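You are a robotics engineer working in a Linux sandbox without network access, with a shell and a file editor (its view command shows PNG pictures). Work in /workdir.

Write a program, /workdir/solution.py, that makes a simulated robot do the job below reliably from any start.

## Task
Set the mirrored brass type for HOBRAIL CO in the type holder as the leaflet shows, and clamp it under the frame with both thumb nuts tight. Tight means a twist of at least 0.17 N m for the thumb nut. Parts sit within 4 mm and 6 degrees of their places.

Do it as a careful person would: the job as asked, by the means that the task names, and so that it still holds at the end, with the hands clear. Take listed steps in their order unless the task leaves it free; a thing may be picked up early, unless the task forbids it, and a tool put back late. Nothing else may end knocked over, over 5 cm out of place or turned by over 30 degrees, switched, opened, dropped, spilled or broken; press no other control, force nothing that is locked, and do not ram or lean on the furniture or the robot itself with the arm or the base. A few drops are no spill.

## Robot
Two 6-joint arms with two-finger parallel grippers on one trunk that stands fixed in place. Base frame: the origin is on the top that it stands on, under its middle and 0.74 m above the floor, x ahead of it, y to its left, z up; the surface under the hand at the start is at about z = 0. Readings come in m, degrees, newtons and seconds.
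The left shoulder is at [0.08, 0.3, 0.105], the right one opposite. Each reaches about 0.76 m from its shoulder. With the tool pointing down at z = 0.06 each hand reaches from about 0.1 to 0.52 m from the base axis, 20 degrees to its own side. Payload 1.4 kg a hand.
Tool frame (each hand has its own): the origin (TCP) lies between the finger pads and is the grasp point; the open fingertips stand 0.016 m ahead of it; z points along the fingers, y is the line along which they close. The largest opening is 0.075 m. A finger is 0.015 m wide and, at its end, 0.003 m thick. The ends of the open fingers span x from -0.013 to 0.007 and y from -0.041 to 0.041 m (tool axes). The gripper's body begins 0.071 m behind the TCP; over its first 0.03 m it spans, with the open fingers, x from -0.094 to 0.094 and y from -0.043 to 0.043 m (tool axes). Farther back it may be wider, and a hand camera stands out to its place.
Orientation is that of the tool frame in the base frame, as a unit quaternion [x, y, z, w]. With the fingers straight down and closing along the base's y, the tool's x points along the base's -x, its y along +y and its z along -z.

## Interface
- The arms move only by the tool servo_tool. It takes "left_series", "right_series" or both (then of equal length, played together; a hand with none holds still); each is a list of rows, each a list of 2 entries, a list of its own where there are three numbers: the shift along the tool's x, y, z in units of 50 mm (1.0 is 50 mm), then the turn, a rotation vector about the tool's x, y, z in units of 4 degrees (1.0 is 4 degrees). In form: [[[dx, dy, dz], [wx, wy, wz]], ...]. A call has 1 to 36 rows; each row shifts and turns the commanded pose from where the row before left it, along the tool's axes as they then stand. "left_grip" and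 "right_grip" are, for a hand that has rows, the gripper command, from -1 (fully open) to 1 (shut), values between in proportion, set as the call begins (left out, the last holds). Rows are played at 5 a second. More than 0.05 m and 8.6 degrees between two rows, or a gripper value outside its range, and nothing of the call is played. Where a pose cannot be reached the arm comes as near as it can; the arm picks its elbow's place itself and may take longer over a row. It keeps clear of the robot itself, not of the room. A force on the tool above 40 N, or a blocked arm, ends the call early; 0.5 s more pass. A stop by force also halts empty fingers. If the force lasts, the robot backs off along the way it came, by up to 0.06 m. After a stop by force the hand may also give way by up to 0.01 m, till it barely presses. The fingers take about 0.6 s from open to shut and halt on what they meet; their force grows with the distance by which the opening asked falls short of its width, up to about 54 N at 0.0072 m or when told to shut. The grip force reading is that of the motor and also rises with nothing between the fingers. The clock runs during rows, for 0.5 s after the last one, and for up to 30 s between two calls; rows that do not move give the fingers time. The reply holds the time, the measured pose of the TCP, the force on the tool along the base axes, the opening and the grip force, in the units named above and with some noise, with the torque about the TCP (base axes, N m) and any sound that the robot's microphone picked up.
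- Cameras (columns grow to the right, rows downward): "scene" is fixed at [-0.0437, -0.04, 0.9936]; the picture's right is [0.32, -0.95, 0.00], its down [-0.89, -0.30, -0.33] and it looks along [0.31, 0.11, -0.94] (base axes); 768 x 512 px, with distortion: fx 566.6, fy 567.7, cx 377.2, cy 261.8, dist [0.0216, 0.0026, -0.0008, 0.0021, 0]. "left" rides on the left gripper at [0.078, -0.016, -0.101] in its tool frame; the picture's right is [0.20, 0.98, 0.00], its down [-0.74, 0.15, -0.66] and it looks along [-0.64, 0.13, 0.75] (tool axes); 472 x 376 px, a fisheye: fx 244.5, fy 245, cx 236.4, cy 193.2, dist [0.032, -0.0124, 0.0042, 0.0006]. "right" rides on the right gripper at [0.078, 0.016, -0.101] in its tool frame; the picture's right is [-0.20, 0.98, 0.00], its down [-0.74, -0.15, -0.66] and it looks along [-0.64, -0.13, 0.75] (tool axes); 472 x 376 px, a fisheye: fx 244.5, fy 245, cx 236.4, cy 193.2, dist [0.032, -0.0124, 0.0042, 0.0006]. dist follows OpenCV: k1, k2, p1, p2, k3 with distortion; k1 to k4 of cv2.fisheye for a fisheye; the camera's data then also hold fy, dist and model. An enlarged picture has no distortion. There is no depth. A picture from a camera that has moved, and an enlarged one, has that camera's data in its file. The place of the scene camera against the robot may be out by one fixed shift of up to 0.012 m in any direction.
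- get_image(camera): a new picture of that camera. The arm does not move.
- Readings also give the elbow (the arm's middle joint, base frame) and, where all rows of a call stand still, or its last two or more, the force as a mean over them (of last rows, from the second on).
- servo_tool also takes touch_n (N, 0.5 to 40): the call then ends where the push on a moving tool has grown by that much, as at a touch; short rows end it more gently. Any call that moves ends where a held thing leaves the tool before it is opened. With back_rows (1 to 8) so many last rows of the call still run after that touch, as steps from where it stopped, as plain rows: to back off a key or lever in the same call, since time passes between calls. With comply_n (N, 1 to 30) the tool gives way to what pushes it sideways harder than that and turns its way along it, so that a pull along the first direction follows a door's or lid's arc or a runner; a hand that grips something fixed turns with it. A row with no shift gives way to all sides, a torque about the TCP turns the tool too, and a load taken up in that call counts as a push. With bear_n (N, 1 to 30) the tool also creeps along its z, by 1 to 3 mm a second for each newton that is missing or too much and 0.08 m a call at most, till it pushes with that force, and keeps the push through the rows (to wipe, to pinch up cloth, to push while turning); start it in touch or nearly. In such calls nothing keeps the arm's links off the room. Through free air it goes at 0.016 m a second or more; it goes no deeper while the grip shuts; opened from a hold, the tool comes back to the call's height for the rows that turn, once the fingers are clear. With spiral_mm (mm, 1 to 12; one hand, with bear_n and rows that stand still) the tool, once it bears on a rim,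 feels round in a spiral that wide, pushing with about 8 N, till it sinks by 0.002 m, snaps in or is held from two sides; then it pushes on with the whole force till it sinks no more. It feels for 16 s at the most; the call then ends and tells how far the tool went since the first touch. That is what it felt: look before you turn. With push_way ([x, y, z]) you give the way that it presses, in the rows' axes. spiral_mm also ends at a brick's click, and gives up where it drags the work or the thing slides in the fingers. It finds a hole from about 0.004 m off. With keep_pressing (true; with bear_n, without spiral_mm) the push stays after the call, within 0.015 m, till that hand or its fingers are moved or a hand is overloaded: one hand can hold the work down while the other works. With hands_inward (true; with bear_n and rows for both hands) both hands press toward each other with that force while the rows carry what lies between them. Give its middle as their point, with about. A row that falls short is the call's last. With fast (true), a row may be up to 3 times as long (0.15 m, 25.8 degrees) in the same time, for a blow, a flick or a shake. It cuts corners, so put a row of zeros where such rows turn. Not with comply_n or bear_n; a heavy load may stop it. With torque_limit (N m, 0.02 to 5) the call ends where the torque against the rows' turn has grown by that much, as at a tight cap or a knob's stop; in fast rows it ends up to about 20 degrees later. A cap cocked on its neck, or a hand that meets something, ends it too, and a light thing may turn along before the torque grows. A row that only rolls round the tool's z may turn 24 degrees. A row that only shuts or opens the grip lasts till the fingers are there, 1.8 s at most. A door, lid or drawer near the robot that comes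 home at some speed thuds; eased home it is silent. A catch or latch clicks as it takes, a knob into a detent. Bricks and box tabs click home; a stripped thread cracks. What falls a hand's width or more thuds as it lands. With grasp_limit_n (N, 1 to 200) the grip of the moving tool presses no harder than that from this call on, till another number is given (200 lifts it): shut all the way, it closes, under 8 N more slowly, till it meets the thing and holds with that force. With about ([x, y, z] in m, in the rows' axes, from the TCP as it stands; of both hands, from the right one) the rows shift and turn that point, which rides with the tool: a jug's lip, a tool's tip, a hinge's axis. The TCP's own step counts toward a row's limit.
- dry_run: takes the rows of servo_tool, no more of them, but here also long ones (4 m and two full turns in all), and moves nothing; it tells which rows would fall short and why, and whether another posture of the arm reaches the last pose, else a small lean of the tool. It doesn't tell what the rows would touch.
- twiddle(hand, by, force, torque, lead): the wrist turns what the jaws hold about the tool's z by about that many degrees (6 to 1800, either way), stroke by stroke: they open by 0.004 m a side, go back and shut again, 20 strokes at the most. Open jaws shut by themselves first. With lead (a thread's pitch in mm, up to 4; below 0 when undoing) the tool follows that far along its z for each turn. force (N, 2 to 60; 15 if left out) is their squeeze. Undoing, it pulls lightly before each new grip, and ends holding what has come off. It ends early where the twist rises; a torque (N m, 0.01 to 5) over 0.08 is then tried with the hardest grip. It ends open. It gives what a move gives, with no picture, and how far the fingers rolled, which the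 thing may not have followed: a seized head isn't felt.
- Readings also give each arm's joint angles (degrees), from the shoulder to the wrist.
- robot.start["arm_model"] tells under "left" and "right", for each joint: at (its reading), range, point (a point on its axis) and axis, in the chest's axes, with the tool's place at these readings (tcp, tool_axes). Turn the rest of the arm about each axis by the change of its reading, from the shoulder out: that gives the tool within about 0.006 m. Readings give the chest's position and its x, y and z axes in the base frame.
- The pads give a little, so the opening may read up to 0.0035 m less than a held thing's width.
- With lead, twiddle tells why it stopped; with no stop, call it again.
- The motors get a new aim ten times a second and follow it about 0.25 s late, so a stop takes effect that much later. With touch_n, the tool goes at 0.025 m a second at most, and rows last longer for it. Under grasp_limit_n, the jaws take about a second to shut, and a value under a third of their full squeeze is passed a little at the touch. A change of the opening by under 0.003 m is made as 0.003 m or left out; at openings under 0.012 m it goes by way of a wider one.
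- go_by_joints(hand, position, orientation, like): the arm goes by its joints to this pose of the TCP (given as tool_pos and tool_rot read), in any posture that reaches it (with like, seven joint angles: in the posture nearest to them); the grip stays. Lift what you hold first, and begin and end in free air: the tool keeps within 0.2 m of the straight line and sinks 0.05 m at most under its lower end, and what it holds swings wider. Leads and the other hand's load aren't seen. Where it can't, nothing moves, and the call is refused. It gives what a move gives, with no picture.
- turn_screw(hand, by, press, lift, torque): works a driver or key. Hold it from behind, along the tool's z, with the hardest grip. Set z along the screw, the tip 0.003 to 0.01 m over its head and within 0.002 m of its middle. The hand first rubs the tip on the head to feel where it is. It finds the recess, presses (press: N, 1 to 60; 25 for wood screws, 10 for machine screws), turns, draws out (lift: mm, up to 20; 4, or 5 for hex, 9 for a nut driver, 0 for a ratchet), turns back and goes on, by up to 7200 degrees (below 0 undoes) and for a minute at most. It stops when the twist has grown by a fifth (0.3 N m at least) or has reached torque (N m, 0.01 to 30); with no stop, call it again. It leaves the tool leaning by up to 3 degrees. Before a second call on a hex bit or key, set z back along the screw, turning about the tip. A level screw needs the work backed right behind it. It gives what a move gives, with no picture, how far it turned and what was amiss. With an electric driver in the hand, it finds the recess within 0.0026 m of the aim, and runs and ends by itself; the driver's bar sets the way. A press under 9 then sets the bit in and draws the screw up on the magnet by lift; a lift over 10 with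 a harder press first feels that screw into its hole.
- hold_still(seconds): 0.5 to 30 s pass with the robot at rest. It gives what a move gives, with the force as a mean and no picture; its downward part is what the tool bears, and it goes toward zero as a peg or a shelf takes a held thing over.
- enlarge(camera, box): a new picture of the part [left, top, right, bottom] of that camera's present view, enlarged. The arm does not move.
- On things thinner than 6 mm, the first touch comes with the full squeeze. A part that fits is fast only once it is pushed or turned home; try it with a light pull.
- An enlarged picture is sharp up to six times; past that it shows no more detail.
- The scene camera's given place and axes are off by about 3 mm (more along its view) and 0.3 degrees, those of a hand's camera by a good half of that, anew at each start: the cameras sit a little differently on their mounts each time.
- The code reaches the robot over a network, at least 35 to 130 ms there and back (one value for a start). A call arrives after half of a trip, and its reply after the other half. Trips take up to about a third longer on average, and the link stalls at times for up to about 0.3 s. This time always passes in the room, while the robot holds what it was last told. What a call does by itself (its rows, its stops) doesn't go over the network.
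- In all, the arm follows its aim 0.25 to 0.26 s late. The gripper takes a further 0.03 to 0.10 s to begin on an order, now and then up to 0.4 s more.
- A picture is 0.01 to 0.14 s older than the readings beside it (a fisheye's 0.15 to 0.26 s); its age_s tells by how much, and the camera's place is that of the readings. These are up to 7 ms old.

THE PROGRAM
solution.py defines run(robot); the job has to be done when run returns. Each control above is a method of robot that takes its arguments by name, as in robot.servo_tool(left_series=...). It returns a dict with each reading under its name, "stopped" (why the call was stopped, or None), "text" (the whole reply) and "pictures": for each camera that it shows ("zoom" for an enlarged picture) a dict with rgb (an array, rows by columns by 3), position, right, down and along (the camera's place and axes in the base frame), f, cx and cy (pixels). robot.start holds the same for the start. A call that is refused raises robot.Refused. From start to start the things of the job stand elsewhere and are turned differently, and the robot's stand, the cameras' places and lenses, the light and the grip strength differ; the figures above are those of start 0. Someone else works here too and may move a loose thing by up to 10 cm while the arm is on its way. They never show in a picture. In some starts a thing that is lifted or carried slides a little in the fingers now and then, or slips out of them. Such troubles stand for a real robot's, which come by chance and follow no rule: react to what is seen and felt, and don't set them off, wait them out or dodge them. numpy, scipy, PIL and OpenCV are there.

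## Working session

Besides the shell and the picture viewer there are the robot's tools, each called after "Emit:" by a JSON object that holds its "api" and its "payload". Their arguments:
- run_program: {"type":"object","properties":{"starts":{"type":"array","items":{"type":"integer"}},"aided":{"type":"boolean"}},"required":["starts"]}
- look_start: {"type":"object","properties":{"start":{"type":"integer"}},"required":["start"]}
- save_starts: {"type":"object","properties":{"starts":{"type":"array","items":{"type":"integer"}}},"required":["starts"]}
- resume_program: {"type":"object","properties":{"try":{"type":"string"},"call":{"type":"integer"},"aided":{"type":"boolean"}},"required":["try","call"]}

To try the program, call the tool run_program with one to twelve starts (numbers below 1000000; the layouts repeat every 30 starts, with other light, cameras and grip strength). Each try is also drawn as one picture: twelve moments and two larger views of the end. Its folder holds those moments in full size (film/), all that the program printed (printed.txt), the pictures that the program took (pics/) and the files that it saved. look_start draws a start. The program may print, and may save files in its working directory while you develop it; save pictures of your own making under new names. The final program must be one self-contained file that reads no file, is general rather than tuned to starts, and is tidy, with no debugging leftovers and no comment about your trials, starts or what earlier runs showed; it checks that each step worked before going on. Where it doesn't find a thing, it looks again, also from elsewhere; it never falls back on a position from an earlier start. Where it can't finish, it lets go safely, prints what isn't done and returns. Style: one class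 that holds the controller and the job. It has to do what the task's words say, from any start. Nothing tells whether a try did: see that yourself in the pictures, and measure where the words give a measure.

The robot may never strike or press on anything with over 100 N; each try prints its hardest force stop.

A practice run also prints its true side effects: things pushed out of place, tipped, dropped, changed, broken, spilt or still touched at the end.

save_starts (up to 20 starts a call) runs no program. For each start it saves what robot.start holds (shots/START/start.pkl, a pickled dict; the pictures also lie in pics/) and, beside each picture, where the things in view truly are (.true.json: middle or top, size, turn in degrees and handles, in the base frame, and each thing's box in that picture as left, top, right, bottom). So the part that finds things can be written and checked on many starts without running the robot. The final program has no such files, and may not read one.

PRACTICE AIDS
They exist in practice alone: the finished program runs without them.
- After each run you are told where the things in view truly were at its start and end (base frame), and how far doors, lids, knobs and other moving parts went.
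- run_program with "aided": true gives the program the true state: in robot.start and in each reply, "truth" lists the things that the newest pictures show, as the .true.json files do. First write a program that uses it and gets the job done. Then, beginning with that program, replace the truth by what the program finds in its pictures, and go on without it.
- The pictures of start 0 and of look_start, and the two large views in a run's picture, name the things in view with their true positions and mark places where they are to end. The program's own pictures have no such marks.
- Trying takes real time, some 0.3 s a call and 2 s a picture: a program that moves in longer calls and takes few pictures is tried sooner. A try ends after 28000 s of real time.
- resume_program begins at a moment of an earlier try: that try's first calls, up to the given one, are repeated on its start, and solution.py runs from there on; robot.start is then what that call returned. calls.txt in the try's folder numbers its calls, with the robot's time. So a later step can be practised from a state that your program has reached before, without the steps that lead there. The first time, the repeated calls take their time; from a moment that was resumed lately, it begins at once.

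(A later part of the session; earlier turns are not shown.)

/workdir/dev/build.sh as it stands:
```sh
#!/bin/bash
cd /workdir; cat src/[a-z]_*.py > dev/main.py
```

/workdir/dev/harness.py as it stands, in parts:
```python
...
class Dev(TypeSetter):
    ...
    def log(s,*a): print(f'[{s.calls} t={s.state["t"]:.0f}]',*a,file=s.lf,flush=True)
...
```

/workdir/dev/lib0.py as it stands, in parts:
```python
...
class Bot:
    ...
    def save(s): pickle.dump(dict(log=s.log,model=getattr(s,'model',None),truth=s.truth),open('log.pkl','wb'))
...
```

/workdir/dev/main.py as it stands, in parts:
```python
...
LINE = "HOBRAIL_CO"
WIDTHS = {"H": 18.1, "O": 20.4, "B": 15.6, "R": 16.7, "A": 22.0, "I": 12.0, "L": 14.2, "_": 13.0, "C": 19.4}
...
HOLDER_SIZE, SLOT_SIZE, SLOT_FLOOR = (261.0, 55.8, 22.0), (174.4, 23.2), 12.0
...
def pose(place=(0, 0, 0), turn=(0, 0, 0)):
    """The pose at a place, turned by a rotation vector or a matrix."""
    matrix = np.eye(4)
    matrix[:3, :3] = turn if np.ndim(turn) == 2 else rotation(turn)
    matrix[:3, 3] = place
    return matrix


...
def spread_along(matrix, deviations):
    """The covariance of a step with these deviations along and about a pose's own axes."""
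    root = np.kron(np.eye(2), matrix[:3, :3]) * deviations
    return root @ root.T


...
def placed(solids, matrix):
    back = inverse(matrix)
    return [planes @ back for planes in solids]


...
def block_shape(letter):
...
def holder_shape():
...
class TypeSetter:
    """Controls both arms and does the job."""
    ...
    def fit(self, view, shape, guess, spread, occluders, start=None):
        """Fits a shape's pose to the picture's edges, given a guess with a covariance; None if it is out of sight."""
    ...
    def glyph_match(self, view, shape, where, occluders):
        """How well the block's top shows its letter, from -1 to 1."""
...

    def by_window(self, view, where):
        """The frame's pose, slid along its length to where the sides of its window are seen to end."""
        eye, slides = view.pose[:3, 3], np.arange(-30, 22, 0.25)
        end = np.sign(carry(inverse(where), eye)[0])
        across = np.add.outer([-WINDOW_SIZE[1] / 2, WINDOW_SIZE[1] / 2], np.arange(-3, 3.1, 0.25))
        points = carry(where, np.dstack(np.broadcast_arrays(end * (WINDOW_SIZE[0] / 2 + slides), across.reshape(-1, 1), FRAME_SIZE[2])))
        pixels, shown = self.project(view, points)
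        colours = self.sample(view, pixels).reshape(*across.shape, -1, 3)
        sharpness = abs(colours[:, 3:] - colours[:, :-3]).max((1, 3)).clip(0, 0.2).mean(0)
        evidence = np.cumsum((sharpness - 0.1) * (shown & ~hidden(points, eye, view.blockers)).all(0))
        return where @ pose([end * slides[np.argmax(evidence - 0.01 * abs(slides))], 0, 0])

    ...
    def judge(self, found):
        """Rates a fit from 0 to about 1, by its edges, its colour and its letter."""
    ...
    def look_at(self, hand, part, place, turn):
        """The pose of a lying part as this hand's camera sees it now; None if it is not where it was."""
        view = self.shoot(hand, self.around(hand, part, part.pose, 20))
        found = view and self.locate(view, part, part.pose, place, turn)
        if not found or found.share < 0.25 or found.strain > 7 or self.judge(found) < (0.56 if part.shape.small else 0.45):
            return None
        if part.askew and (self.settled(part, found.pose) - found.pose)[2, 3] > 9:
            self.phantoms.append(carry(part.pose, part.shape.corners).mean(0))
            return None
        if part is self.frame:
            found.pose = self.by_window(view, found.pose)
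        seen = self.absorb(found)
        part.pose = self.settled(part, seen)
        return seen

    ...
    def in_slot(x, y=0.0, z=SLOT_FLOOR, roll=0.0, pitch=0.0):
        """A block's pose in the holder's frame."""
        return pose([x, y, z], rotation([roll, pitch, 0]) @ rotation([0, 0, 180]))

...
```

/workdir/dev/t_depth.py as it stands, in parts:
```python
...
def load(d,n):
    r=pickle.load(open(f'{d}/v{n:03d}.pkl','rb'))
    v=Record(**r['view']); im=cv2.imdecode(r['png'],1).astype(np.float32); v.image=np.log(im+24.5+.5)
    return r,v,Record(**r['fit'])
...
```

```bash
cd /workdir; sed -n '360,398p;1703,1810p;1963,2105p' solution.py; cat dev/harness.py; cat dev/show.sh dev/ev.sh
```

```text
class TypeSetter:
    """Controls both arms and does the job."""

    def __init__(self, robot):
        self.robot = robot
        self.state = robot.start
        self.random = np.random.default_rng(0)
        self.arms = {hand: self.make_arm(hand) for hand in HANDS}
        self.scene = Record(lens=robot.start["pictures"]["scene"], errors=np.zeros(1), spread=np.eye(1) * 8.0 ** 2)
        self.shapes = {letter: block_shape(letter) for letter in WIDTHS}
        self.shapes.update(nut=nut_shape(), holder=holder_shape(), frame=frame_shape())
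        self.holder, self.frame = self.make_part("holder"), self.make_part("frame")
        self.blocks = [self.make_part(letter) for letter in LINE]
        self.nuts = [self.make_part("nut") for _ in range(2)]
        self.parts = [self.holder, self.frame] + self.blocks + self.nuts
        self.board, self.frame_home, self.walls, self.rests = None, None, [], []
        self.phantoms, self.vain_searches, self.deadline = [], 0, np.inf

    def make_part(self, name):
        """A part's record: pose is where it lies, trace where it was lost, seat its pose in the holder once it is set."""
        return Record(shape=self.shapes[name], pose=None, trace=None, raised=0.0, askew=False, seat=None, hand=None, turned=0.0)

    # ---- Kinematics ----

    def make_arm(self, hand):
        start = self.robot.start
        model, lens = start["arm_model"][hand], start["pictures"][hand]
        chest = pose(np.array(start["chest position"]) * 1000, orthonormal(start["chest axes"]))
        axes, points = np.array(model["axis"], float)[JOINTS] @ chest[:3, :3].T, carry(chest, np.array(model["point"])[JOINTS] * 1000)
        axes /= np.linalg.norm(axes, axis=1, keepdims=True)
        twists = np.zeros((6, 4, 4))
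        twists[:, :3, :3], twists[:, :3, 3] = np.cross(np.eye(3), axes[:, None]), np.cross(points, axes)
        return Record(zero=np.array(model["at"], float)[JOINTS], limits=np.array(model["range"], float)[JOINTS],
                      points=points, axes=axes, twists=twists, side=1 if hand == "left" else -1,
                      tool=chest @ pose(np.array(model["tcp"]) * 1000, orthonormal(model["tool_axes"])),
                      lens=lens, mount=inverse(self.reading(hand)) @ self.camera_pose(lens), mount_error=np.zeros(3),
                      errors=np.zeros(12), spread=np.diag(ARM_ERRORS ** 2),
                      load=None, grasp=None, aim=None, haven=self.reading(hand), holder_seen=None, misses=[])

    def line_end(self):
        """Where the set line ends, and where it would end without gaps."""
        done = [block for block in self.blocks if block.seat is not None]
        packed = sum(block.shape.width for block in done) - SLOT_SIZE[0] / 2
        return max(packed, done[-1].seat[0, 3] + done[-1].shape.width / 2) if done else packed, packed

    @staticmethod
    def in_slot(x, y=0.0, z=SLOT_FLOOR, roll=0.0, pitch=0.0):
        """A block's pose in the holder's frame."""
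        return pose([x, y, z], rotation([roll, pitch, 0]) @ rotation([0, 0, 180]))

    def tip_in(self, hand, start, entry, side):
        """Tips the held block into the slot, one edge first; returns the holder's pose if the block got in."""
        at, rim, roll, offset, pitch = self.in_slot, HOLDER_SIZE[2], 12 * side, 3 * side, 2 * (entry != start)
        holder = self.align(hand, at(start, offset, 29, roll), [2.5, 1.3, 2, 2, 2, 1])
        if holder is None:
            return None
        low = rim - 1.5
        now = self.lead(hand, holder, at(entry, offset, 28.5, roll, pitch), at(entry, offset, low, roll, pitch))
        while now is not None and now[2, 3] > rim - 0.3 and low > rim - 6:
            low -= 2
            now = self.lead(hand, holder, at(entry, offset, low, roll, pitch), onward=True)
        across = at(entry, -9 * side, low - 1, roll, pitch)
        now = self.lead(hand, holder, across, across, at(entry, -8 * side, low - 6, roll * 0.8, pitch),
                        at(entry, -3 * side, low - 9, 0, 2), at(entry, 0, low - 12, 0, 2), onward=True)
        if now is not None and now[2, 3] > rim - 4 and abs(now[1, 3]) < 1.5:
            shake = [at(start + x, y, low - 15, 0, 2) for x, y in ((0, 4), (2, 0), (0, -4), (-2, 0), (0, 0))]
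            now = self.lead(hand, holder, *shake, onward=True)
        if now is not None and now[2, 3] < rim - 3 and abs(now[1, 3]) < 1.8:
            return holder
        self.move(hand, holder @ at(start, 0, 38) @ self.arms[hand].grasp, step=5, onward=True)
        return None

    def set_block(self, hand, block, attempt):
        """Puts the held block in the slot and slides it against the line."""
        arm, half, at = self.arms[hand], block.shape.width / 2, self.in_slot
        end, packed = self.line_end()
        home, tight = packed + half, SLOT_SIZE[0] / 2 - end - 2 * half < 14
        start = end + half + (5 if tight else 8)

        def ease(side):
            return min(7, self.solve(hand, self.holder.pose @ at(home, 0, HOLDER_SIZE[2], 12 * side) @ arm.grasp)[1])

        side = max((1, -1) if attempt % 2 else (-1, 1), key=ease)
        if not self.approach(hand, at(start, 3 * side, 60, 12 * side), 60):
            return False
        if not 11 < carry(arm.grasp, TIP)[2] < 21 or arm.grasp[2, 2] > -0.75:
            return False
        self.move(hand, self.holder.pose @ at(start, 3 * side, 44, 12 * side) @ arm.grasp, step=8)
        if self.align(hand, at(start, 3 * side, 43, 12 * side), [2.5, 2.5, 4, 2, 2, 1.5]) is None:
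            return False
        holder = self.tip_in(hand, start, home - 5 if tight else start, side)
        if holder is None:
            return False
        height, before = SLOT_FLOOR + 4.5, np.inf
        for push in (8, 12, 16, 20):
            now = self.lead(hand, holder, at(home - push, 0, height, 0, 3), onward=True)
            if now is None or now[0, 3] < home + 1.3 or now[0, 3] > before - 0.5:
                break
            height, before = height + np.clip(SLOT_FLOOR + 4.5 - now[2, 3], -3, 2), now[0, 3]
        now = self.lead(hand, holder, *[at(home - push - 3, 0, SLOT_FLOOR - depth, 0, 3) for depth in (5, 1)], onward=True)
        if now is None or now[2, 3] > SLOT_FLOOR + 7.5 or abs(now[1, 3]) > 1.8 or now[0, 3] > end + half + 10:
            self.move(hand, holder @ at(start, 0, 45) @ arm.grasp, step=5, onward=True)
            return False
        block.seat = at(end + half)
        self.release(hand, HEAD_DEPTH)
        return True

    def measure_line(self, hand):
        """Measures how the set blocks stand, as far as they show from where the hand is; tells whether the newest does."""
        seen = self.see_holder(hand, 130, learn=True, bare=True) or self.see_holder(hand, 130, learn=True)
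        if not seen:
            return False
        line, view = [block for block in self.blocks if block.seat is not None], seen.view
        widths = np.array([block.shape.width + 0.04 for block in line])
        homes = np.cumsum(widths) - widths / 2 + 0.2 - SLOT_SIZE[0] / 2
        slacks, shows = [], False
        for block, home in zip(line, homes):
            slack, occluders = block.seat[0, 3] - home, view.blockers + self.obstacles(*line)
            occluders += [planes for other in line if other is not block for planes in placed(other.shape.solids, seen.pose @ other.seat)]
            guesses = [seen.pose @ self.in_slot(home + offset) for offset in np.arange(0, slack + (14 if block is line[-1] else 3), 3.5)]
            fits = [self.fit(view, block.shape, guess, spread_along(guess, [2, 0.6, 0.2, 0.2, 0.2, 1.5]), occluders) for guess in guesses]
            found = max((found for found in fits if found and found.share > 0.25), key=self.judge, default=None)
            shows = found is not None and self.judge(found) > 0.55
            if shows:
                where = inverse(seen.pose) @ found.pose
                slack, block.seat = where[0, 3] - home, pose([*where[:2, 3], SLOT_FLOOR], [0, 0, heading(where[:3, 0])])
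            slacks.append(slack)
        # No block stands farther from its place than the one after it, and hairline gaps are none.
        gaps = np.diff(np.minimum.accumulate(slacks[::-1])[::-1].clip(0), prepend=0)
        for block, x in zip(line, homes + np.cumsum(gaps * (gaps > 1.3))):
            block.seat[0, 3] = x
        return shows

    def check_line(self, hand, newest):
        """Looks, from elsewhere if need be, whether the newest block stands in the line."""
        self.shift(hand, [0, 0, 40], **{hand + "_grip": -1})
        for _ in range(3):
            if self.measure_line(hand):
                return True
            views = list(self.vantages(hand, self.whereabouts(newest)[:3, 3], (125,), 12))
            if views:
                self.travel(hand, views[self.random.integers(len(views))], 120)
        self.lose(newest, self.whereabouts(newest)[:3, 3])
        newest.seat = None
        return False

    def set_frame(self, hand):
    def prepare(self):
        """Finds the board, the holder and the frame, calibrates both arms on them and finds the small parts."""
        if not self.find_board():
            return False
        self.walls = self.surroundings()
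        if not self.find_long(self.holder) or not self.find_long(self.frame):
            return False
        self.frame_home = self.frame.pose
        self.rests = [carry(self.frame.pose, box_corners((x - 5, -30, -FRAME_REST), (x + 5, 30, 0))) for x in (-82, 82)]
        if not self.calibrate():
            return False
        self.search(*self.loose())
        self.draw_holder()
        return True

    def draw_holder(self):
        """Moves the holder a little way out if it stands too close to an arm's base to work in."""
        holder, obstacles = self.holder, self.obstacles(self.holder) + [solid(rest) for rest in self.rests]
        rim = np.vstack([np.linspace(*edge, 25) for edge in outline(rectangle(*HOLDER_SIZE[:2], 5))])

        def cramp(where):
            return max(0, 165 - self.reaches(carry(where, [[x, 0, 0] for x in np.linspace(-STUD_X, STUD_X, 9)])).min())

        if cramp(holder.pose) < 15:
            return
        steps = [np.array([x, y, 0, 0, 0, yaw]) for x in range(0, 36, 5) for y in range(-30, 31, 10) for yaw in range(-18, 19, 3)]
        steps = [step for step in steps if np.hypot(*step[:2]) <= 35 and clearance(carry(nudged(holder.pose, step), rim), obstacles).min() > 14]
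        steps.sort(key=lambda step: cramp(nudged(holder.pose, step)) + 0.1 * np.linalg.norm(step))
        here = self.holds(holder, holder.pose)
        for goal in [nudged(holder.pose, step) for step in steps[:10]]:
            there = self.holds(holder, goal)
            shared = [key for key in here if key in there]
            if shared and cramp(goal) < cramp(holder.pose) - 10:
                hand, number = min(shared, key=lambda key: here[key] + there[key])
                if self.pick(hand, holder, holder.shape.grasps[number], lift=18):
                    for height in (8, 5, -3):
                        self.move(hand, pose([0, 0, height]) @ goal @ self.arms[hand].grasp, step=4)
                    holder.pose = goal
                self.release(hand, holder.shape.width + 5)
                if self.look_at(hand, holder, 5, 3) is None:
                    self.find_long(holder)
                return

    def choose(self, part, place):
        """Of like loose parts, lets this one be the one that lies nearest to a place."""
        twins = [other for other in self.loose() if other.shape is part.shape]
        ranked = sorted(twins, key=lambda other: np.inf if other.pose is None else np.linalg.norm(other.pose[:3, 3] - place))
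        for other, whereabouts in zip(twins, [(other.pose, other.trace, other.askew) for other in ranked]):
            other.pose, other.trace, other.askew = whereabouts

    def add_block(self, block):
        self.choose(block, carry(self.holder.pose, [self.line_end()[0] - 100, 0, 0]))
        for attempt in range(6):
            hand = self.fetch(block, self.in_slot(self.line_end()[0] + block.shape.width / 2 + 2, 0, SLOT_FLOOR + 4))
            if hand is None:
                return False
            if not (self.set_block(hand, block, attempt) or self.opening(hand) > 6 and self.set_block(hand, block, attempt + 1)):
                self.give_up(hand, block)
            elif self.check_line(hand, block):
                return True
        return False

    def add_frame(self):
        for _ in range(3):
            hand = self.fetch(self.frame, pose([0, 0, HOLDER_SIZE[2] + 4]))
            if hand is None:
                return False
            if self.set_frame(hand):
                return True
            self.give_up(hand, self.frame)
        return False

    def add_nut(self, nut, x):
        for _ in range(3):
            if nut.hand is None:
                self.choose(nut, carry(self.holder.pose, [3 * x, 0, 0]))
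                hand = self.fetch(nut, pose([x, 0, STUD_TOP]))
                if hand is None:
                    return False
                if not self.start_nut(hand, nut, x):
                    self.give_up(hand, nut)
                    if nut.pose is not None or not self.on_stud(hand, nut, x):
                        continue
                nut.hand = hand
            hand = nut.hand
            self.make_way(hand)
            tight = self.tighten(hand, nut, x)
            self.release(hand, nut.shape.width + 6)
            return tight
        return False

    def recover(self):
        """Frees the hands, and looks afresh at all that is not yet set."""
        self.withdraw()
        if self.frame_home is not None:
            for part in (self.holder, self.frame):
                if part.seat is None:
                    self.find_long(part)
            self.calibrate()
            for part in self.loose():
                if part.pose is not None:
                    self.lose(part)

    def persist(self, name, step, *arguments):
        """Does a step, up to three times while its time lasts; tells whether it worked."""
        self.deadline = self.state["t"] + STEP_SECONDS
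        for again in range(3):
            if self.state["t"] > self.deadline:
                break
            try:
                if again:
                    self.recover()
                if step(*arguments):
                    return True
            except Exception as error:
                print(f"Trouble with the {name}: {error!r}")
        return False

    def work(self):
        """Does the steps in their order; returns the names of those that are not done."""
        steps = [("search for the parts", self.prepare)]
        steps += [("spacer" if block.shape.name == "_" else "letter " + block.shape.name, self.add_block, block) for block in self.blocks]
        steps += [("frame", self.add_frame)]
        nuts = [(side + " nut", self.add_nut, nut, x) for side, nut, x in zip(("right", "left"), self.nuts, (-STUD_X, STUD_X))]
        for number, step in enumerate(steps):
            if not self.persist(*step):
                return [name for name, *_ in steps[number:] + nuts]
        return [step[0] for step in nuts if not self.persist(*step)]

    def withdraw(self):
        """Puts down whatever is held and takes both hands clear."""
        for hand, arm in self.arms.items():
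            if arm.load is not None:
                self.give_up(hand, arm.load)
        for hand in sorted(HANDS, key=lambda hand: abs(self.tool(hand)[1, 3])):
            self.park(hand)


def run(robot):
    setter = TypeSetter(robot)
    undone = setter.work()
    setter.withdraw()
    print("Not done: " + ", ".join(undone) if undone else "The type is set and clamped.")
import sys,time,pickle,os; sys.path.insert(0,'/workdir/dev')
from main import *
import main
from PIL import Image
np.set_printoptions(precision=2,suppress=True,linewidth=170)
def overlay(s,found,name,rgb=None):
    v=found.view; im=(np.exp(v.image)-25).clip(0,255); im=(255*(im/255)**.7).astype(np.uint8)
    u,ok=s.project(v,carry(found.pose,found.shape.points[found.shown]))
    for x,y in u[ok]: im[int(round(y)),int(round(x))]=(255,0,0); im[int(round(y)),int(round(x))+1]=(255,0,0)
    cv2.putText(im,f'{found.shape.name} {found.score:.2f} sh{found.share:.2f} st{found.strain:.1f}',(4,14),0,.45,(0,255,0),1)
    if name: Image.fromarray(im).save(name+'.jpg',quality=88)
    return im
NAMES={**{c:f'letter {c.lower()} block' for c in 'HOBRAILC'},'_':'spacer block','nut':'thumb nut','holder':'type holder','frame':'clamp frame','board':'type board'}
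class Dev(TypeSetter):
    def __init__(s,robot):
        s.truth=s.truth0=robot.start.get('truth'); s.n=0; s.calls=0; s.lf=open('dbg.txt','w'); s.t0=time.time()
        super().__init__(robot)
    def log(s,*a): print(f'[{s.calls} t={s.state["t"]:.0f}]',*a,file=s.lf,flush=True)
    def call(s,name,**k):
        if time.time()-s.t0>s.cut: s.log('END CUT'); raise SystemExit
        r=super().call(name,**k); s.calls+=1
        if r.get('stopped'): s.log('STOP',name,r['stopped'][:200])
        if 'out of reach' in r.get('text',''): s.log('REACH',[l for l in r['text'].split('\n') if 'out of reach' in l][0][-110:])
        if r.get('truth'): s.truth=r['truth']
        if name=='twiddle': s.log('NUT twiddle',k['torque'],[l for l in r['text'].split('\n') if 'rolled' in l or 'strokes' in l],tn(s))
        s.last=r
        return r
    def true(s,name,where):
        c=[t for t in s.truth or [] if t['name']==NAMES[name]]
        if not c: return ''
        t=min(c,key=lambda t:np.linalg.norm(np.array(t['centre'][:2])*1000-where[:2,3]))
        return f"err {where[:2,3]-np.array(t['centre'][:2])*1000} yaw {(heading(where[:3,0])-t['yaw']+90)%180-90:.1f} tz {t['centre'][2]} tilt {t.get('tilt')}"
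    def show(s,tag,f):
        s.n+=1
        if f is None: s.log(s.n,tag,None); return
        overlay(s,f,f'v{s.n:03d}')
        v=f.view; pickle.dump(dict(png=cv2.imencode('.jpg',(np.exp(v.image)-24.5).clip(0,255).astype(np.uint8),[1,97])[1],view={k:x for k,x in vars(v).items() if k not in('image','device')},fit={k:x for k,x in vars(f).items() if k!='view'},truth=s.truth,tag=tag,state={k:x for k,x in s.state.items() if k not in('truth','text','pictures','arm_model')}),open(f'v{s.n:03d}.pkl','wb'))
        s.log(s.n,tag,f.view.camera,f.shape.name,f'sc {f.score:.2f} sh {f.share:.2f} st {f.strain:.1f}',difference(f.pose,f.guess).round(1),s.true(f.shape.name,f.pose) if f.shape.name in NAMES else '')
    def locate(s,view,part,*a,**k):
        f=super().locate(view,part,*a,**k); s.show('locate',f); return f
    def check_load(s,hand,view=None):
        keep,g0=s.keep,s.arms[hand].grasp; s.keep=view is None; ok=super().check_load(hand,view); s.keep=keep
        if view is not None:
            if abs(difference(inverse(s.arms[hand].grasp),inverse(g0))).max()>0.6: s.log('SLID',difference(inverse(s.arms[hand].grasp),inverse(g0)).round(1))
            return ok
        g=inverse(s.arms[hand].grasp); s.log('   load',ok,'w',round(s.opening(hand),1),'F',s.state[hand+'_finger_force'],'in tool',g[:3,3],turn_of(g@inverse(pose(turn=np.round(g[:3,:3])))) if abs(g[2,2])>.9 else '')
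        return ok
    keep=False; cut=1e9
    def twist(s,*a,**k):
        r=super().twist(*a,**k); s.log('  twist',round(r),k,tn(s)); return r
    def start_nut(s,*a):
        r=super().start_nut(*a); s.log('NUT start',r,tn(s)); return r
    def true_rel(s,name,where):
        H=[t for t in s.truth or [] if 'holder' in t['name']]; c=[t for t in s.truth or [] if t['name']==NAMES[name]]
        if not H or not c: return ''
        t=min(c,key=lambda t:np.linalg.norm(np.array(t['centre'][:2])*1000-where[:2,3]))
        Hp=pose([*np.array(H[0]['centre'][:2])*1000,12],[0,0,H[0]['yaw']%180]); p=carry(inverse(Hp),np.array(t['centre'])*1000)
        return f"TRUE {p-[0,0,t['size'][2]*0+{'_':11.6,'nut':7.5,'frame':4}.get(name,12.5)]} tilt {t.get('tilt')}"
    def note(s,h,H,tag):
        if H is None: s.log('  ',tag,'no holder'); return
        B=s.held_in(h,H); t=turn_of(B@pose(turn=[0,0,180*(B[0,0]<0)]))
        s.log('  ',tag,'at',B[:3,3].round(1),t.round(1),'F',s.state[h+'_force'],s.true_rel(s.arms[h].load.shape.name,H@B))
    def see_holder(s,h,*a,**k):
        s.keep=True; r=super().see_holder(h,*a,**k); s.keep=False
        if s.arms[h].load is not None: s.note(h,r and r.pose,'')
        return r
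    def fit(s,*a,**k):
        f=super().fit(*a,**k); s.nfit=getattr(s,'nfit',0)+1
        if s.keep: s.show('fit',f)
        return f
    def best_fit(s,*a,**k):
        keep,s.keep,s.nfit=s.keep,False,0; f=super().best_fit(*a,**k); s.keep=keep
        if keep: s.show(f'fit x{s.nfit}',f)
        return f
    def plan(s,part,seat):
        t=time.time(); r=super().plan(part,seat)
        s.log('PLAN',part.shape.name,part.pose[:3,3].round(),r and (r.hand,r.grasp.axis,r.grasp.pose[:3,2].round(2),r.stop if r.stop is None else (r.stop[:3,3].round(),r.stop[2,:3].round(1))),f'{time.time()-t:.1f}s'); return r
    def search(s,*parts):
        t=time.time(); s.log('SEARCH',[p.shape.name for p in parts]); r=super().search(*parts)
        s.log('SEARCHED',r,f'{time.time()-t:.0f}s',[(p.shape.name,None if p.pose is None else (*p.pose[:2,3].round().astype(int).tolist(),round(p.pose[2,2]))) for p in s.loose()]); return r
    def spot(s,view,*a):
        s.nv=getattr(s,'nv',0)+1
        if view is not None and s.nv<400 and view.camera!='scene': s.snapshot(f'spot{s.nv:03d}.pkl',sv=Record(**{**vars(view),'image':view.image.astype(np.float16)}),sa=a)
        r=super().spot(view,*a)
        if r: s.log('  spot',s.nv,view.camera,[(f.shape.name,f.pose[:2,3].round().astype(int).tolist(),round(f.pose[2,2]),round(float(f.rating),2)) for f in r],a[-1])
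        return r
    def give_up(s,h,part,*a):
        s.log('GIVEUP',h,part.shape.name,'w',round(s.opening(h),1)); return super().give_up(h,part,*a)
    def draw_out(s,p):
        r=super().draw_out(p); s.log('RAKE drawn out',r); return r
    def set_block(s,h,b,a):
        r=super().set_block(h,b,a); s.log('SET',b.shape.name,h,r); return r
    def measure_line(s,h):
        ok=super().measure_line(h); r=[b for b in s.blocks if b.seat is not None]; x=-87.2; o=[]
        for b in s.blocks:
            w=b.shape.width
            if any(b is q for q in r):
                t=s.true_rel(b.shape.name,s.holder.pose@b.seat)
                o.append(f'{b.shape.name} {b.seat[0,3]-x-w/2:.1f},{b.seat[1,3]:.1f}'+(f'({float(t[6:].split()[0].rstrip("]"))-x-w/2:.1f})' if t and t[6]!=' ' else f'({float(t[6:].split()[0])-x-w/2:.1f})' if t else ''))
            x+=w
        s.log('LINE',ok,' '.join(o)); return ok
    def calibrate_mount(s,h):
        s.keep=True; r=super().calibrate_mount(h); s.keep=False; s.log('mount',h,r,s.arms[h].mount_error); return r
    def calibrate_arm(s,h):
        r=super().calibrate_arm(h); s.log('CALIB',h,r); return r
    def add_block(s,b):
        s.snapshot(f'snap{s.calls}.pkl'); return super().add_block(b)
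    def add_frame(s):
        s.snapshot(f'snap{s.calls}.pkl'); r=super().add_frame(); s.log('FRAME',r); return r
    def add_nut(s,*a):
        s.snapshot(f'snap{s.calls}.pkl'); r=super().add_nut(*a); s.log('NUT',r,tn(s)); return r
    def draw_holder(s):
        s.snapshot(f'snap{s.calls}.pkl'); a=s.holder.pose; super().draw_holder(); s.log('DRAW',difference(s.holder.pose,a))
    def recover(s):
        s.log('RECOVER'); return super().recover()
    def regain(s,h):
        r=super().regain(h); s.log('REGAIN',bool(r)); return r
    def inspect(s,c,a):
        s.log('  inspect',c.round(),a); return super().inspect(c,a)
    def find_long(s,p):
        r=super().find_long(p); s.log('LONG',p.shape.name,r,r and p.pose[:3,3].round()); return r
    def snapshot(s,name,**k):
        d={a:b for a,b in s.__dict__.items() if a not in('robot','lf','last')}; d['state']={a:b for a,b in s.state.items() if a!='pictures'}; d.update(k); pickle.dump(d,open(name,'wb'))
def restore(name,robot=None):
    s=Dev.__new__(Dev); s.__dict__.update(pickle.load(open(name,'rb'))); s.lf=open('dbg.txt','w') if robot else sys.stdout
    if robot: s.robot=robot; s.state=robot.start if 't' in robot.start else s.state
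    return s
def from_truth(s):
    off=s.holder.pose[:2,3]-np.array([t for t in s.truth if 'holder' in t['name']][0]['centre'][:2])*1000
    pool=list(s.truth0)
    for p in s.blocks+s.nuts:
        c=[t for t in pool if t['name']==NAMES[p.shape.name]]
        if c: pool.remove(c[0]); p.pose=pose([*(np.array(c[0]['centre'][:2])*1000+off),12],[0,0,c[0]['yaw']])
def refresh(s):
    """Gives an old snapshot the present shapes."""
    s.shapes={l:block_shape(l) for l in WIDTHS}; s.shapes.update(nut=nut_shape(),holder=holder_shape(),frame=frame_shape())
    for p in s.parts:
        p.shape=s.shapes[p.shape.name]
        for k,v in vars(s.make_part('nut')).items():
            if not hasattr(p,k): setattr(p,k,v)
    for a in s.arms.values():
        a.holder_seen=getattr(a,'holder_seen',None); a.misses=getattr(a,'misses',[])
        a.twists=np.zeros((6,4,4)); a.twists[:,:3,:3],a.twists[:,:3,3]=np.cross(np.eye(3),a.axes[:,None]),np.cross(a.points,a.axes)
    s.rests=[carry(s.frame_home,box_corners((x-5,-30,-8),(x+5,30,0))) for x in (-82,82)]; s.walls=s.surroundings(); s.phantoms=getattr(s,'phantoms',[]); s.vain_searches=getattr(s,'vain_searches',0); s.deadline=np.inf
    for h,a in s.arms.items(): a.haven=getattr(a,'haven',s.parking(h,0))
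    return s
def tn(s,name='nut'):
    H=[t for t in s.truth if 'holder' in t['name']]
    if not H: return 'no holder'
    Hp=pose([*np.array(H[0]['centre'][:2])*1000,12],[0,0,H[0]['yaw']%180])
    return [(carry(inverse(Hp),np.array(t['centre'])*1000-[0,0,7.5]).round(1).tolist(),t['yaw'],t['tilt']) for t in s.truth if t['name']==NAMES[name] and t['centre'][2]>.03]
def brief(s,h):
    t=s.last.get('text','').split('\n')
    return [l[:400] for l in t if not any(l.startswith(k) for k in('left_','right_','chest','t:'))],s.state[h+'_force'],s.state[h+'_wrist_torque'],s.joints(h),s.opening(h)
def _rake(s,p):
    s.log('RAKE',p.shape.name,p.pose[:3,3].round()); r=TypeSetter.rake(s,p); s.log('RAKE done',r); return r
Dev.rake=_rake
show () 
{ 
    awk -F'[][]' -v a=$2 -v b=$3 '{split($2,q," "); if (q[1]>=a && q[1]<=b) print}' runs/$1/dbg.txt | sed -E 's/array\(//g; s/ +/ /g; s/\[ /[/g' | grep -E "${4:- at |load|PLAN|SET|no holder}" | cut -c1-${5:-125}
}
#!/bin/bash
grep -E "${2:-DROP|inspect|spot|PLAN|GIVEUP|RAKE|SET|SEARCH|LINE|RECOVER|STOP|REACH|LONG|FRAME|load|locate scene}" $1/dbg.txt | sed -E 's/array\(//g; s/ +/ /g; s/\.([], ])/\1/g' | cut -c1-${W:-140}
```

```bash
cd /workdir; cat > dev/lines.py <<'E'
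import glob,os,json,sys
import numpy as np
from PIL import Image, ImageDraw
runs=sorted(glob.glob(sys.argv[1])); N=3
W=Image.new('RGB',(6*320,(len(runs)+1)//2*320))
for r,d in enumerate(runs):
    fs=sorted(glob.glob(d+'/pics/*zoom.json'),key=lambda f:int(os.path.basename(f).split('_')[0]))
    c=[f for f in fs if 0.19<(j:=json.load(open(f)))['position'][2]<0.4 and j['f']<470]
    for i,f in enumerate(c[-N:]):
        im=Image.open(f[:-4]+'png').convert('RGB'); im.thumbnail((320,320)); p=((r%2*3+i)*320,r//2*320); W.paste(im,p); ImageDraw.Draw(W).text((p[0]+3,p[1]+3),d[-3:]+' '+os.path.basename(f)[:-10],fill='yellow')
W.save('dev/lines.png')
E
python3 dev/lines.py 'runs/078_*'
cat > dev/t_read.py <<'E'
import sys,glob,pickle,time; sys.path.insert(0,'/workdir/dev')
from harness import *
s=TypeSetter.__new__(TypeSetter); s.shapes={l:block_shape(l) for l in WIDTHS}
rows=[]; t0=time.time()
for d in sorted(glob.glob('/workdir/runs/07[0-7]_*'))[::-1]:
    try: L=open(d+'/dbg.txt').read().split('\n')
    except: continue
    ns=[int(l.split()[2]) for l in L if ' locate ' in l and len(l.split())>5 and l.split()[5] in 'HOBRAILC']
    for n in ns[::2]:
        p=pickle.load(open(f'{d}/v{n:03d}.pkl','rb')); f=Record(**p['fit'])
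        if f.pose[2,2]<0.8: continue
        v=Record(**p['view']); v.image=np.log(cv2.imdecode(p['png'],1).astype(np.float32)+25)
        nm=f.shape.name
        own=s.glyph_match(v,s.shapes[nm],f.pose,v.blockers)
        riv=max((s.glyph_match(v,sh,f.pose@pose(turn=[0,0,y]),v.blockers),l,y) for l,sh in s.shapes.items() if sh.glyph for y in range(0,sh.period,180) if (l,y)!=(nm,0))
        flip=s.glyph_match(v,s.shapes[nm],f.pose@pose(turn=[0,0,180]),v.blockers)
        rows.append((nm,own,flip,*riv,f.score,d[-12:],n))
    if time.time()-t0>50: break
print(len(rows))
for l in 'HOBRAILC':
    r=[x for x in rows if x[0]==l]; o=np.array([x[1] for x in r]); print(l,len(r),'own',np.quantile(o,[0,.05,.5]),'own-flip',np.quantile([x[1]-x[2] for x in r],[0,.05,.5]),'own-riv',np.quantile([x[1]-x[3] for x in r],[0,.05,.5]))
for x in sorted(rows,key=lambda x:x[1]-x[3])[:25]: print([round(float(a),2) if isinstance(a,(float,np.floating)) else a for a in x])
E
ls runs/077_start52 | head -5; python3 dev/t_read.py
```

```text
calls.txt
dbg.txt
film
film.png
pics
607
H 67 own [-0.08  0.67  0.85] own-flip [-0.06 -0.05 -0.01] own-riv [-0.43  0.21  0.42]
O 115 own [0.01 0.76 0.86] own-flip [-0.02 -0.01 -0.  ] own-riv [-0.6   0.01  0.11]
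B 90 own [0.43 0.65 0.81] own-flip [0.11 0.25 0.33] own-riv [0.   0.21 0.31]
R 63 own [0.67 0.71 0.85] own-flip [0.64 0.69 0.84] own-riv [0.14 0.23 0.39]
A 72 own [0.72 0.75 0.84] own-flip [0.7  0.81 0.86] own-riv [0.43 0.49 0.64]
I 62 own [0.36 0.67 0.82] own-flip [-0.08 -0.07 -0.02] own-riv [-0.1   0.37  0.63]
L 67 own [0.7  0.78 0.85] own-flip [0.79 0.93 1.08] own-riv [0.29 0.33 0.45]
C 71 own [0.61 0.77 0.85] own-flip [0.06 0.21 0.34] own-riv [-0.03  0.08  0.19]
['O', 0.01, 0.02, 0.61, 'L', 0, 0.02, '/071_start25', 57]
['H', -0.08, -0.04, 0.36, 'I', 0, 0.22, '074_start113', 30]
['H', 0.06, 0.09, 0.24, 'R', 180, 0.12, '077_start124', 29]
['I', 0.36, 0.27, 0.46, 'L', 0, 0.91, '077_start132', 167]
['C', 0.61, 0.55, 0.64, 'O', 0, 0.91, '077_start132', 228]
['O', 0.72, 0.72, 0.75, 'C', 0, 0.9, '074_start115', 222]
['C', 0.63, 0.55, 0.65, 'O', 0, 0.92, '077_start132', 230]
['O', 0.77, 0.77, 0.78, 'C', 180, 0.92, '074_start142', 219]
['O', 0.76, 0.77, 0.76, 'C', 0, 0.86, '074_start134', 255]
['B', 0.45, 0.16, 0.45, 'H', 0, 0.9, '074_start140', 76]
['O', 0.79, 0.79, 0.79, 'C', 0, 0.89, '077_start113', 235]
['O', 0.8, 0.8, 0.79, 'C', 0, 0.9, '077_start113', 233]
['O', 0.82, 0.82, 0.81, 'C', 0, 0.94, '077_start113', 231]
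['O', 0.75, 0.74, 0.73, 'C', 0, 0.89, '074_start111', 214]
['O', 0.75, 0.74, 0.74, 'C', 0, 0.88, '074_start111', 216]
['O', 0.8, 0.79, 0.79, 'C', 0, 0.93, '074_start140', 281]
['B', 0.43, 0.15, 0.42, 'H', 0, 0.9, '074_start140', 74]
['O', 0.81, 0.81, 0.8, 'C', 0, 0.92, '074_start113', 211]
['O', 0.79, 0.79, 0.77, 'C', 0, 0.87, '074_start116', 226]
['O', 0.81, 0.82, 0.79, 'C', 180, 0.94, '077_start133', 227]
['O', 0.82, 0.82, 0.8, 'C', 180, 0.95, '077_start132', 246]
['O', 0.79, 0.79, 0.77, 'C', 0, 0.91, '/071_start26', 220]
['O', 0.81, 0.81, 0.78, 'C', 180, 0.92, '074_start117', 207]
['O', 0.8, 0.8, 0.77, 'C', 180, 0.9, '077_start124', 297]
['O', 0.84, 0.84, 0.8, 'C', 180, 0.93, '077_start126', 277]
```

View /workdir/dev/lines.png

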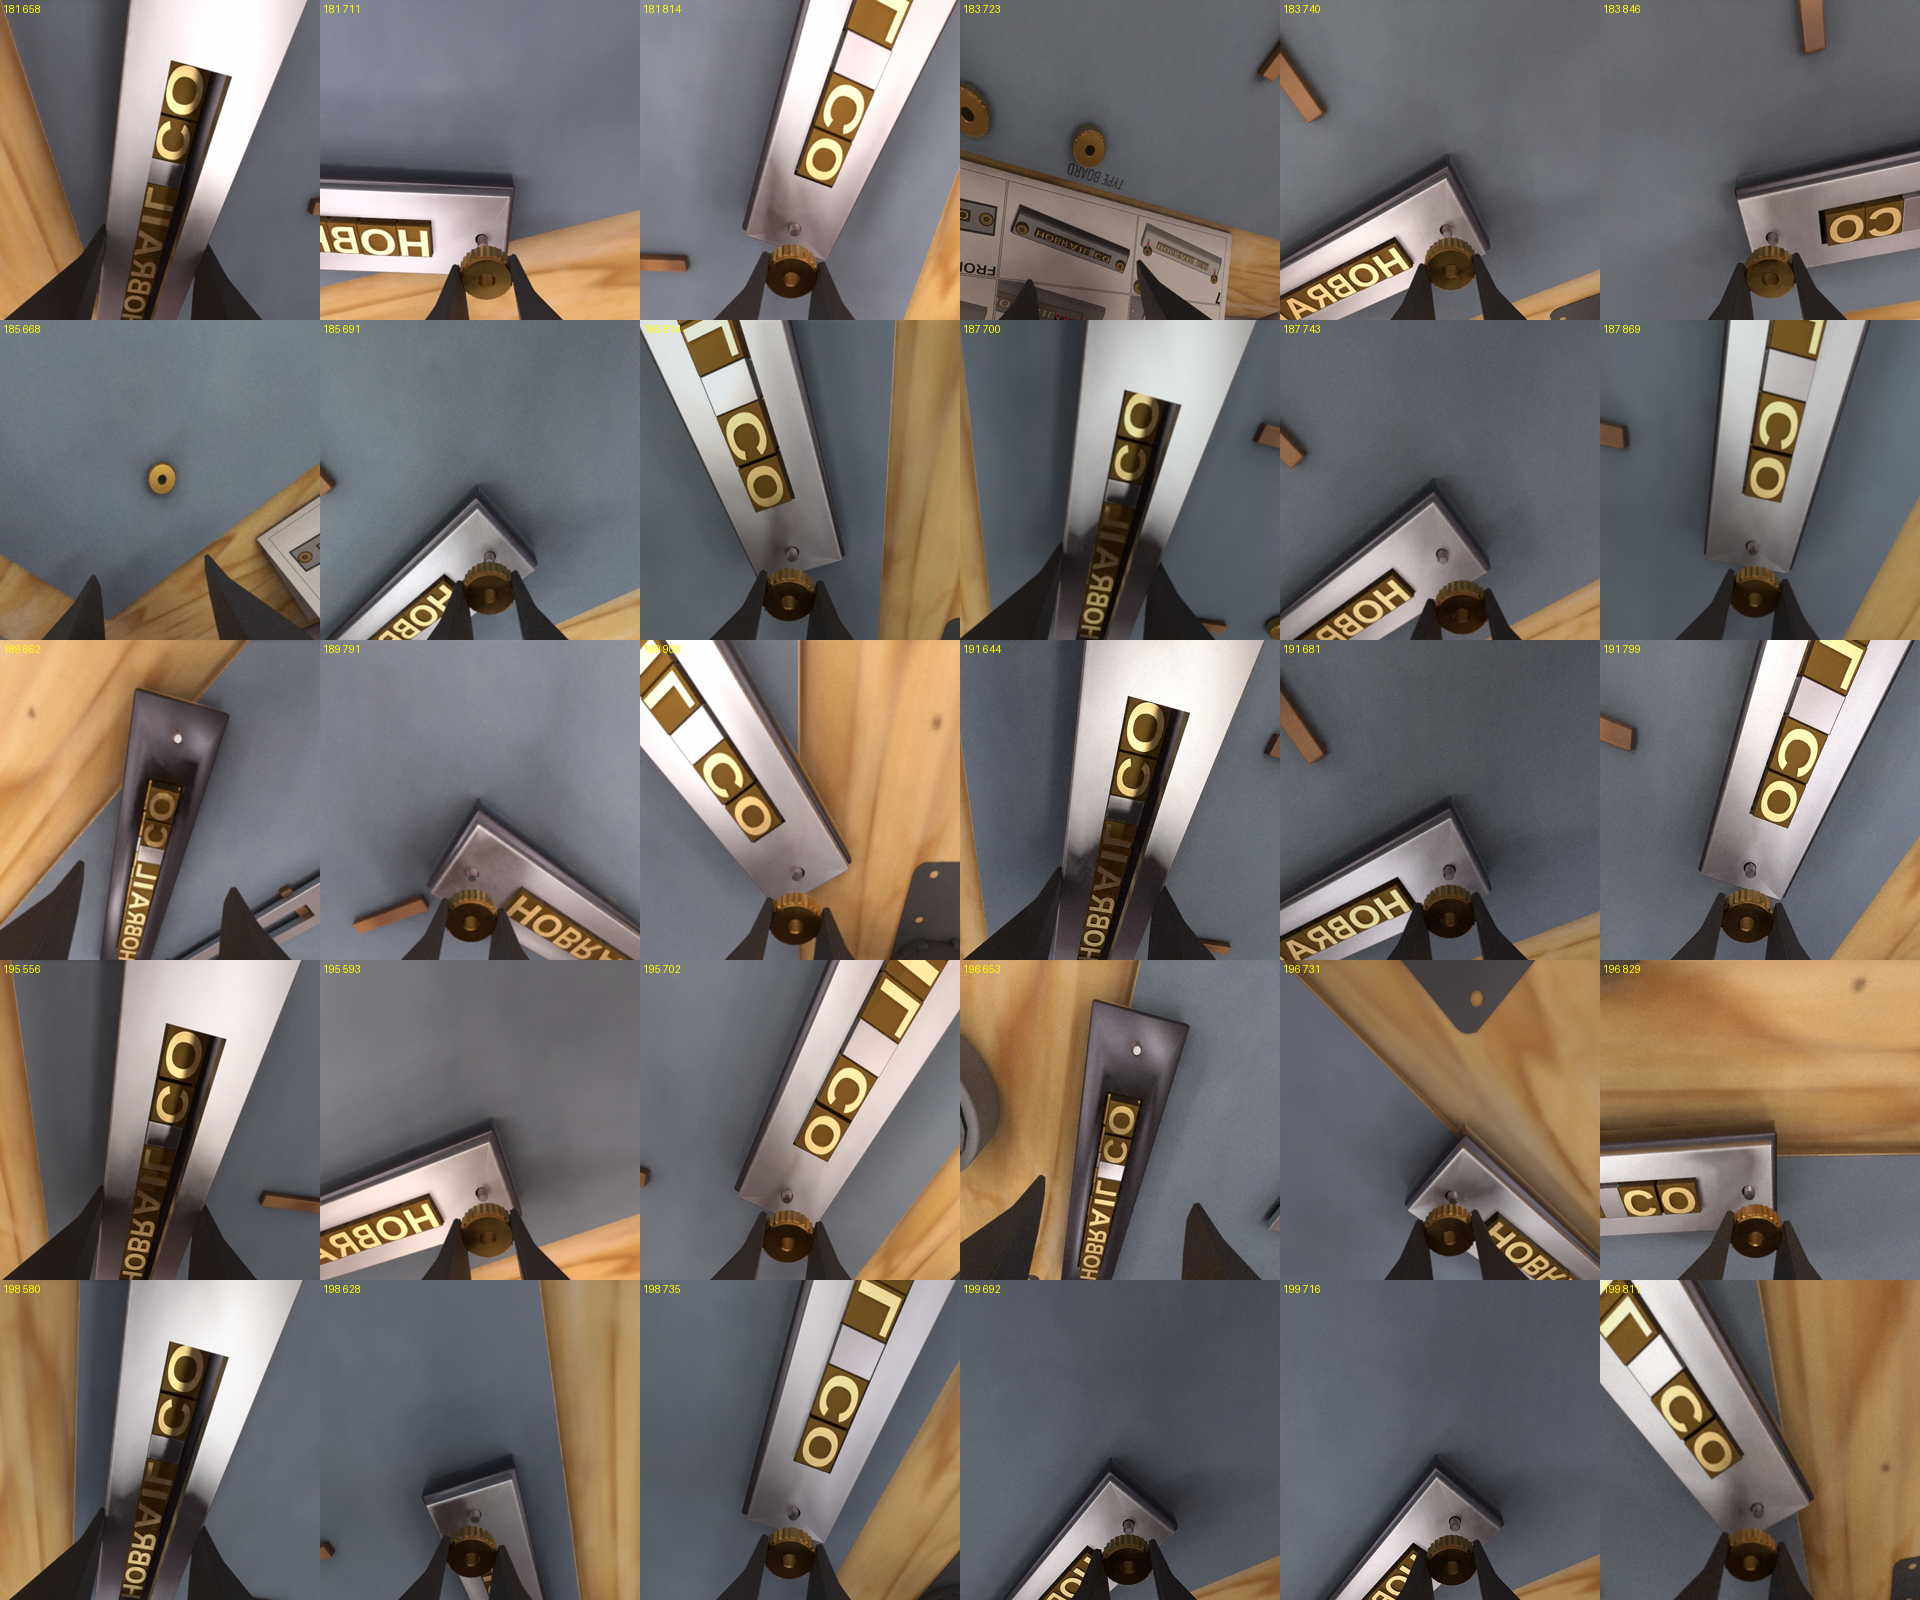

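```bash
cd /workdir; cp -r src dev/src_v1; python3 - <<'E'
import glob
def sub(old,new):
    hits=[f for f in glob.glob('src/*.py') if old in open(f).read()]
    assert len(hits)==1 and open(hits[0]).read().count(old)==1,(old,hits)
    t=open(hits[0]).read().replace(old,new); open(hits[0],'w').write(t)
sub('''    def by_window(self, view, where):
''','''    def misread(self, found):
        """Whether a standing block's top shows another letter than was fitted, or that letter the other way round."""
        if found.shape.glyph is None or found.pose[2, 2] < 0.8:
            return False
        matches = {(shape.name, yaw): self.glyph_match(found.view, shape, found.pose @ pose(turn=[0, 0, yaw]), found.view.blockers)
                   for shape in self.shapes.values() if shape.glyph is not None for yaw in range(0, shape.period, 180)}
        return max(matches.values()) > max(0.55, matches[found.shape.name, 0] + 0.1)

    def by_window(self, view, where):
''')
sub('''        """The pose of a lying part as this hand's camera sees it now; None if it is not where it was."""''',
    '''        """The pose of a lying part as this hand's camera sees it now; None if it is not where and as it was thought to be."""''')
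sub('''(0.56 if part.shape.small else 0.45):
            return None
''','''(0.56 if part.shape.small else 0.45):
            return None
        if self.misread(found):
            return None
''')
sub('''            shows = found is not None and self.judge(found) > 0.55
''','''            shows = found is not None and self.judge(found) > 0.55 and not self.misread(found)
''')
E
dev/build.sh; diff dev/main.py dev/final_v1.py
cat > dev/t_read2.py <<'E'
import sys,glob,pickle,time,collections; sys.path.insert(0,'/workdir/dev')
from harness import *
s=TypeSetter.__new__(TypeSetter); s.shapes={l:block_shape(l) for l in WIDTHS}; s.random=np.random.default_rng(0)
C=collections.defaultdict(list); t0=time.time(); mode=sys.argv[1]
def load(d,n):
    p=pickle.load(open(f'{d}/v{n:03d}.pkl','rb')); f=Record(**p['fit']); v=Record(**p['view']); v.image=np.log(cv2.imdecode(p['png'],1)[...,:].astype(np.float32)+25); f.view=v; return f,v
def verdict(g): return 'none' if not g else 'low' if s.judge(g)<0.56 else 'caught' if s.misread(g) else 'PASS'
for d in sorted(glob.glob('/workdir/runs/07[0-7]_*'))[::-1]:
    try: L=open(d+'/dbg.txt').read().split('\n')
    except: continue
    if mode=='loose':
        ns=[int(l.split()[2]) for l in L if ' locate ' in l and len(l.split())>5 and l.split()[5] in 'HOBRAILC']
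        for n in ns:
            f,v=load(d,n); nm=f.shape.name; f.shape=s.shapes[nm]
            if f.pose[2,2]<0.8 or f.score<.6: continue
            C[nm,'right'].append(verdict(f))
            for other,yaw in {'B':[('B',180),('R',0),('H',0),('R',180)],'C':[('C',180),('O',0)],'O':[('C',0)],'R':[('B',0),('R',180)],'H':[('B',0)]}.get(nm,[]):
                C[nm,other,yaw].append(verdict(s.fit(v,s.shapes[other],f.pose@pose(turn=[0,0,yaw]),np.diag([2,2,1,.5,.5,2.])**2,v.blockers)))
    else:
        for i,l in enumerate(L):
            if 'LINE True' in l and 'holder' in L[i-1]:
                k=len([w for w in l.split()[4:] if w in list(LINE)]); nm=LINE[k-1]
                if nm=='_': continue
                f,v=load(d,int(L[i-1].split()[2])); home=sum(WIDTHS[c]+.04 for c in LINE[:k])-WIDTHS[nm]/2+.2-SLOT_SIZE[0]/2
                occ=v.blockers+placed(holder_shape().solids,f.pose)
                for yaw in (0,180)[:1+(nm in 'BC')]:
                    gs=[f.pose@s.in_slot(home+o)@pose(turn=[0,0,yaw]) for o in (0,3.5,7)]
                    fits=[s.fit(v,s.shapes[nm],g,spread_along(g,[2,.6,.2,.2,.2,1.5]),occ) for g in gs]
                    C[nm,yaw].append(verdict(max((g for g in fits if g and g.share>.25),key=s.judge,default=None)))
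    if time.time()-t0>40: break
for k in sorted(C,key=str): print(k,dict(collections.Counter(C[k])))
E
python3 dev/t_read2.py loose > /tmp/a.txt 2>&1 & python3 dev/t_read2.py line > /tmp/b.txt 2>&1; wait; cat /tmp/a.txt; echo; cat /tmp/b.txt
```

```text
767,774d766
<     def misread(self, found):
<         """Whether a standing block's top shows another letter than was fitted, or that letter the other way round."""
<         if found.shape.glyph is None or found.pose[2, 2] < 0.8:
<             return False
<         matches = {(shape.name, yaw): self.glyph_match(found.view, shape, found.pose @ pose(turn=[0, 0, yaw]), found.view.blockers)
<                    for shape in self.shapes.values() if shape.glyph is not None for yaw in range(0, shape.period, 180)}
<         return max(matches.values()) > max(0.55, matches[found.shape.name, 0] + 0.1)
< 
1381c1373
<         """The pose of a lying part as this hand's camera sees it now; None if it is not where and as it was thought to be."""
---
>         """The pose of a lying part as this hand's camera sees it now; None if it is not where it was."""
1386,1387d1377
<         if self.misread(found):
<             return None
1796c1786
<             shows = found is not None and self.judge(found) > 0.55 and not self.misread(found)
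---
>             shows = found is not None and self.judge(found) > 0.55
('A', 'right') {'PASS': 24}
('B', 'B', 180) {'caught': 37}
('B', 'H', 0) {'low': 29, 'PASS': 6, 'caught': 2}
('B', 'R', 0) {'caught': 30, 'low': 5, 'PASS': 2}
('B', 'R', 180) {'caught': 32, 'low': 5}
('B', 'right') {'PASS': 37}
('C', 'C', 180) {'caught': 24, 'PASS': 4}
('C', 'O', 0) {'PASS': 9, 'caught': 19}
('C', 'right') {'PASS': 28}
('H', 'B', 0) {'caught': 10, 'low': 8}
('H', 'right') {'PASS': 18}
('I', 'right') {'PASS': 19}
('L', 'right') {'PASS': 21}
('O', 'C', 0) {'caught': 28, 'PASS': 9}
('O', 'right') {'PASS': 37}
('R', 'B', 0) {'caught': 37}
('R', 'R', 180) {'low': 37}
('R', 'right') {'PASS': 37}

('A', 0) {'PASS': 20}
('B', 0) {'PASS': 20}
('B', 180) {'PASS': 11, 'caught': 9}
('C', 0) {'PASS': 17}
('C', 180) {'caught': 17}
('H', 0) {'PASS': 20}
('I', 0) {'PASS': 19, 'low': 1}
('L', 0) {'PASS': 20}
('O', 0) {'PASS': 37}
('R', 0) {'PASS': 20}
```

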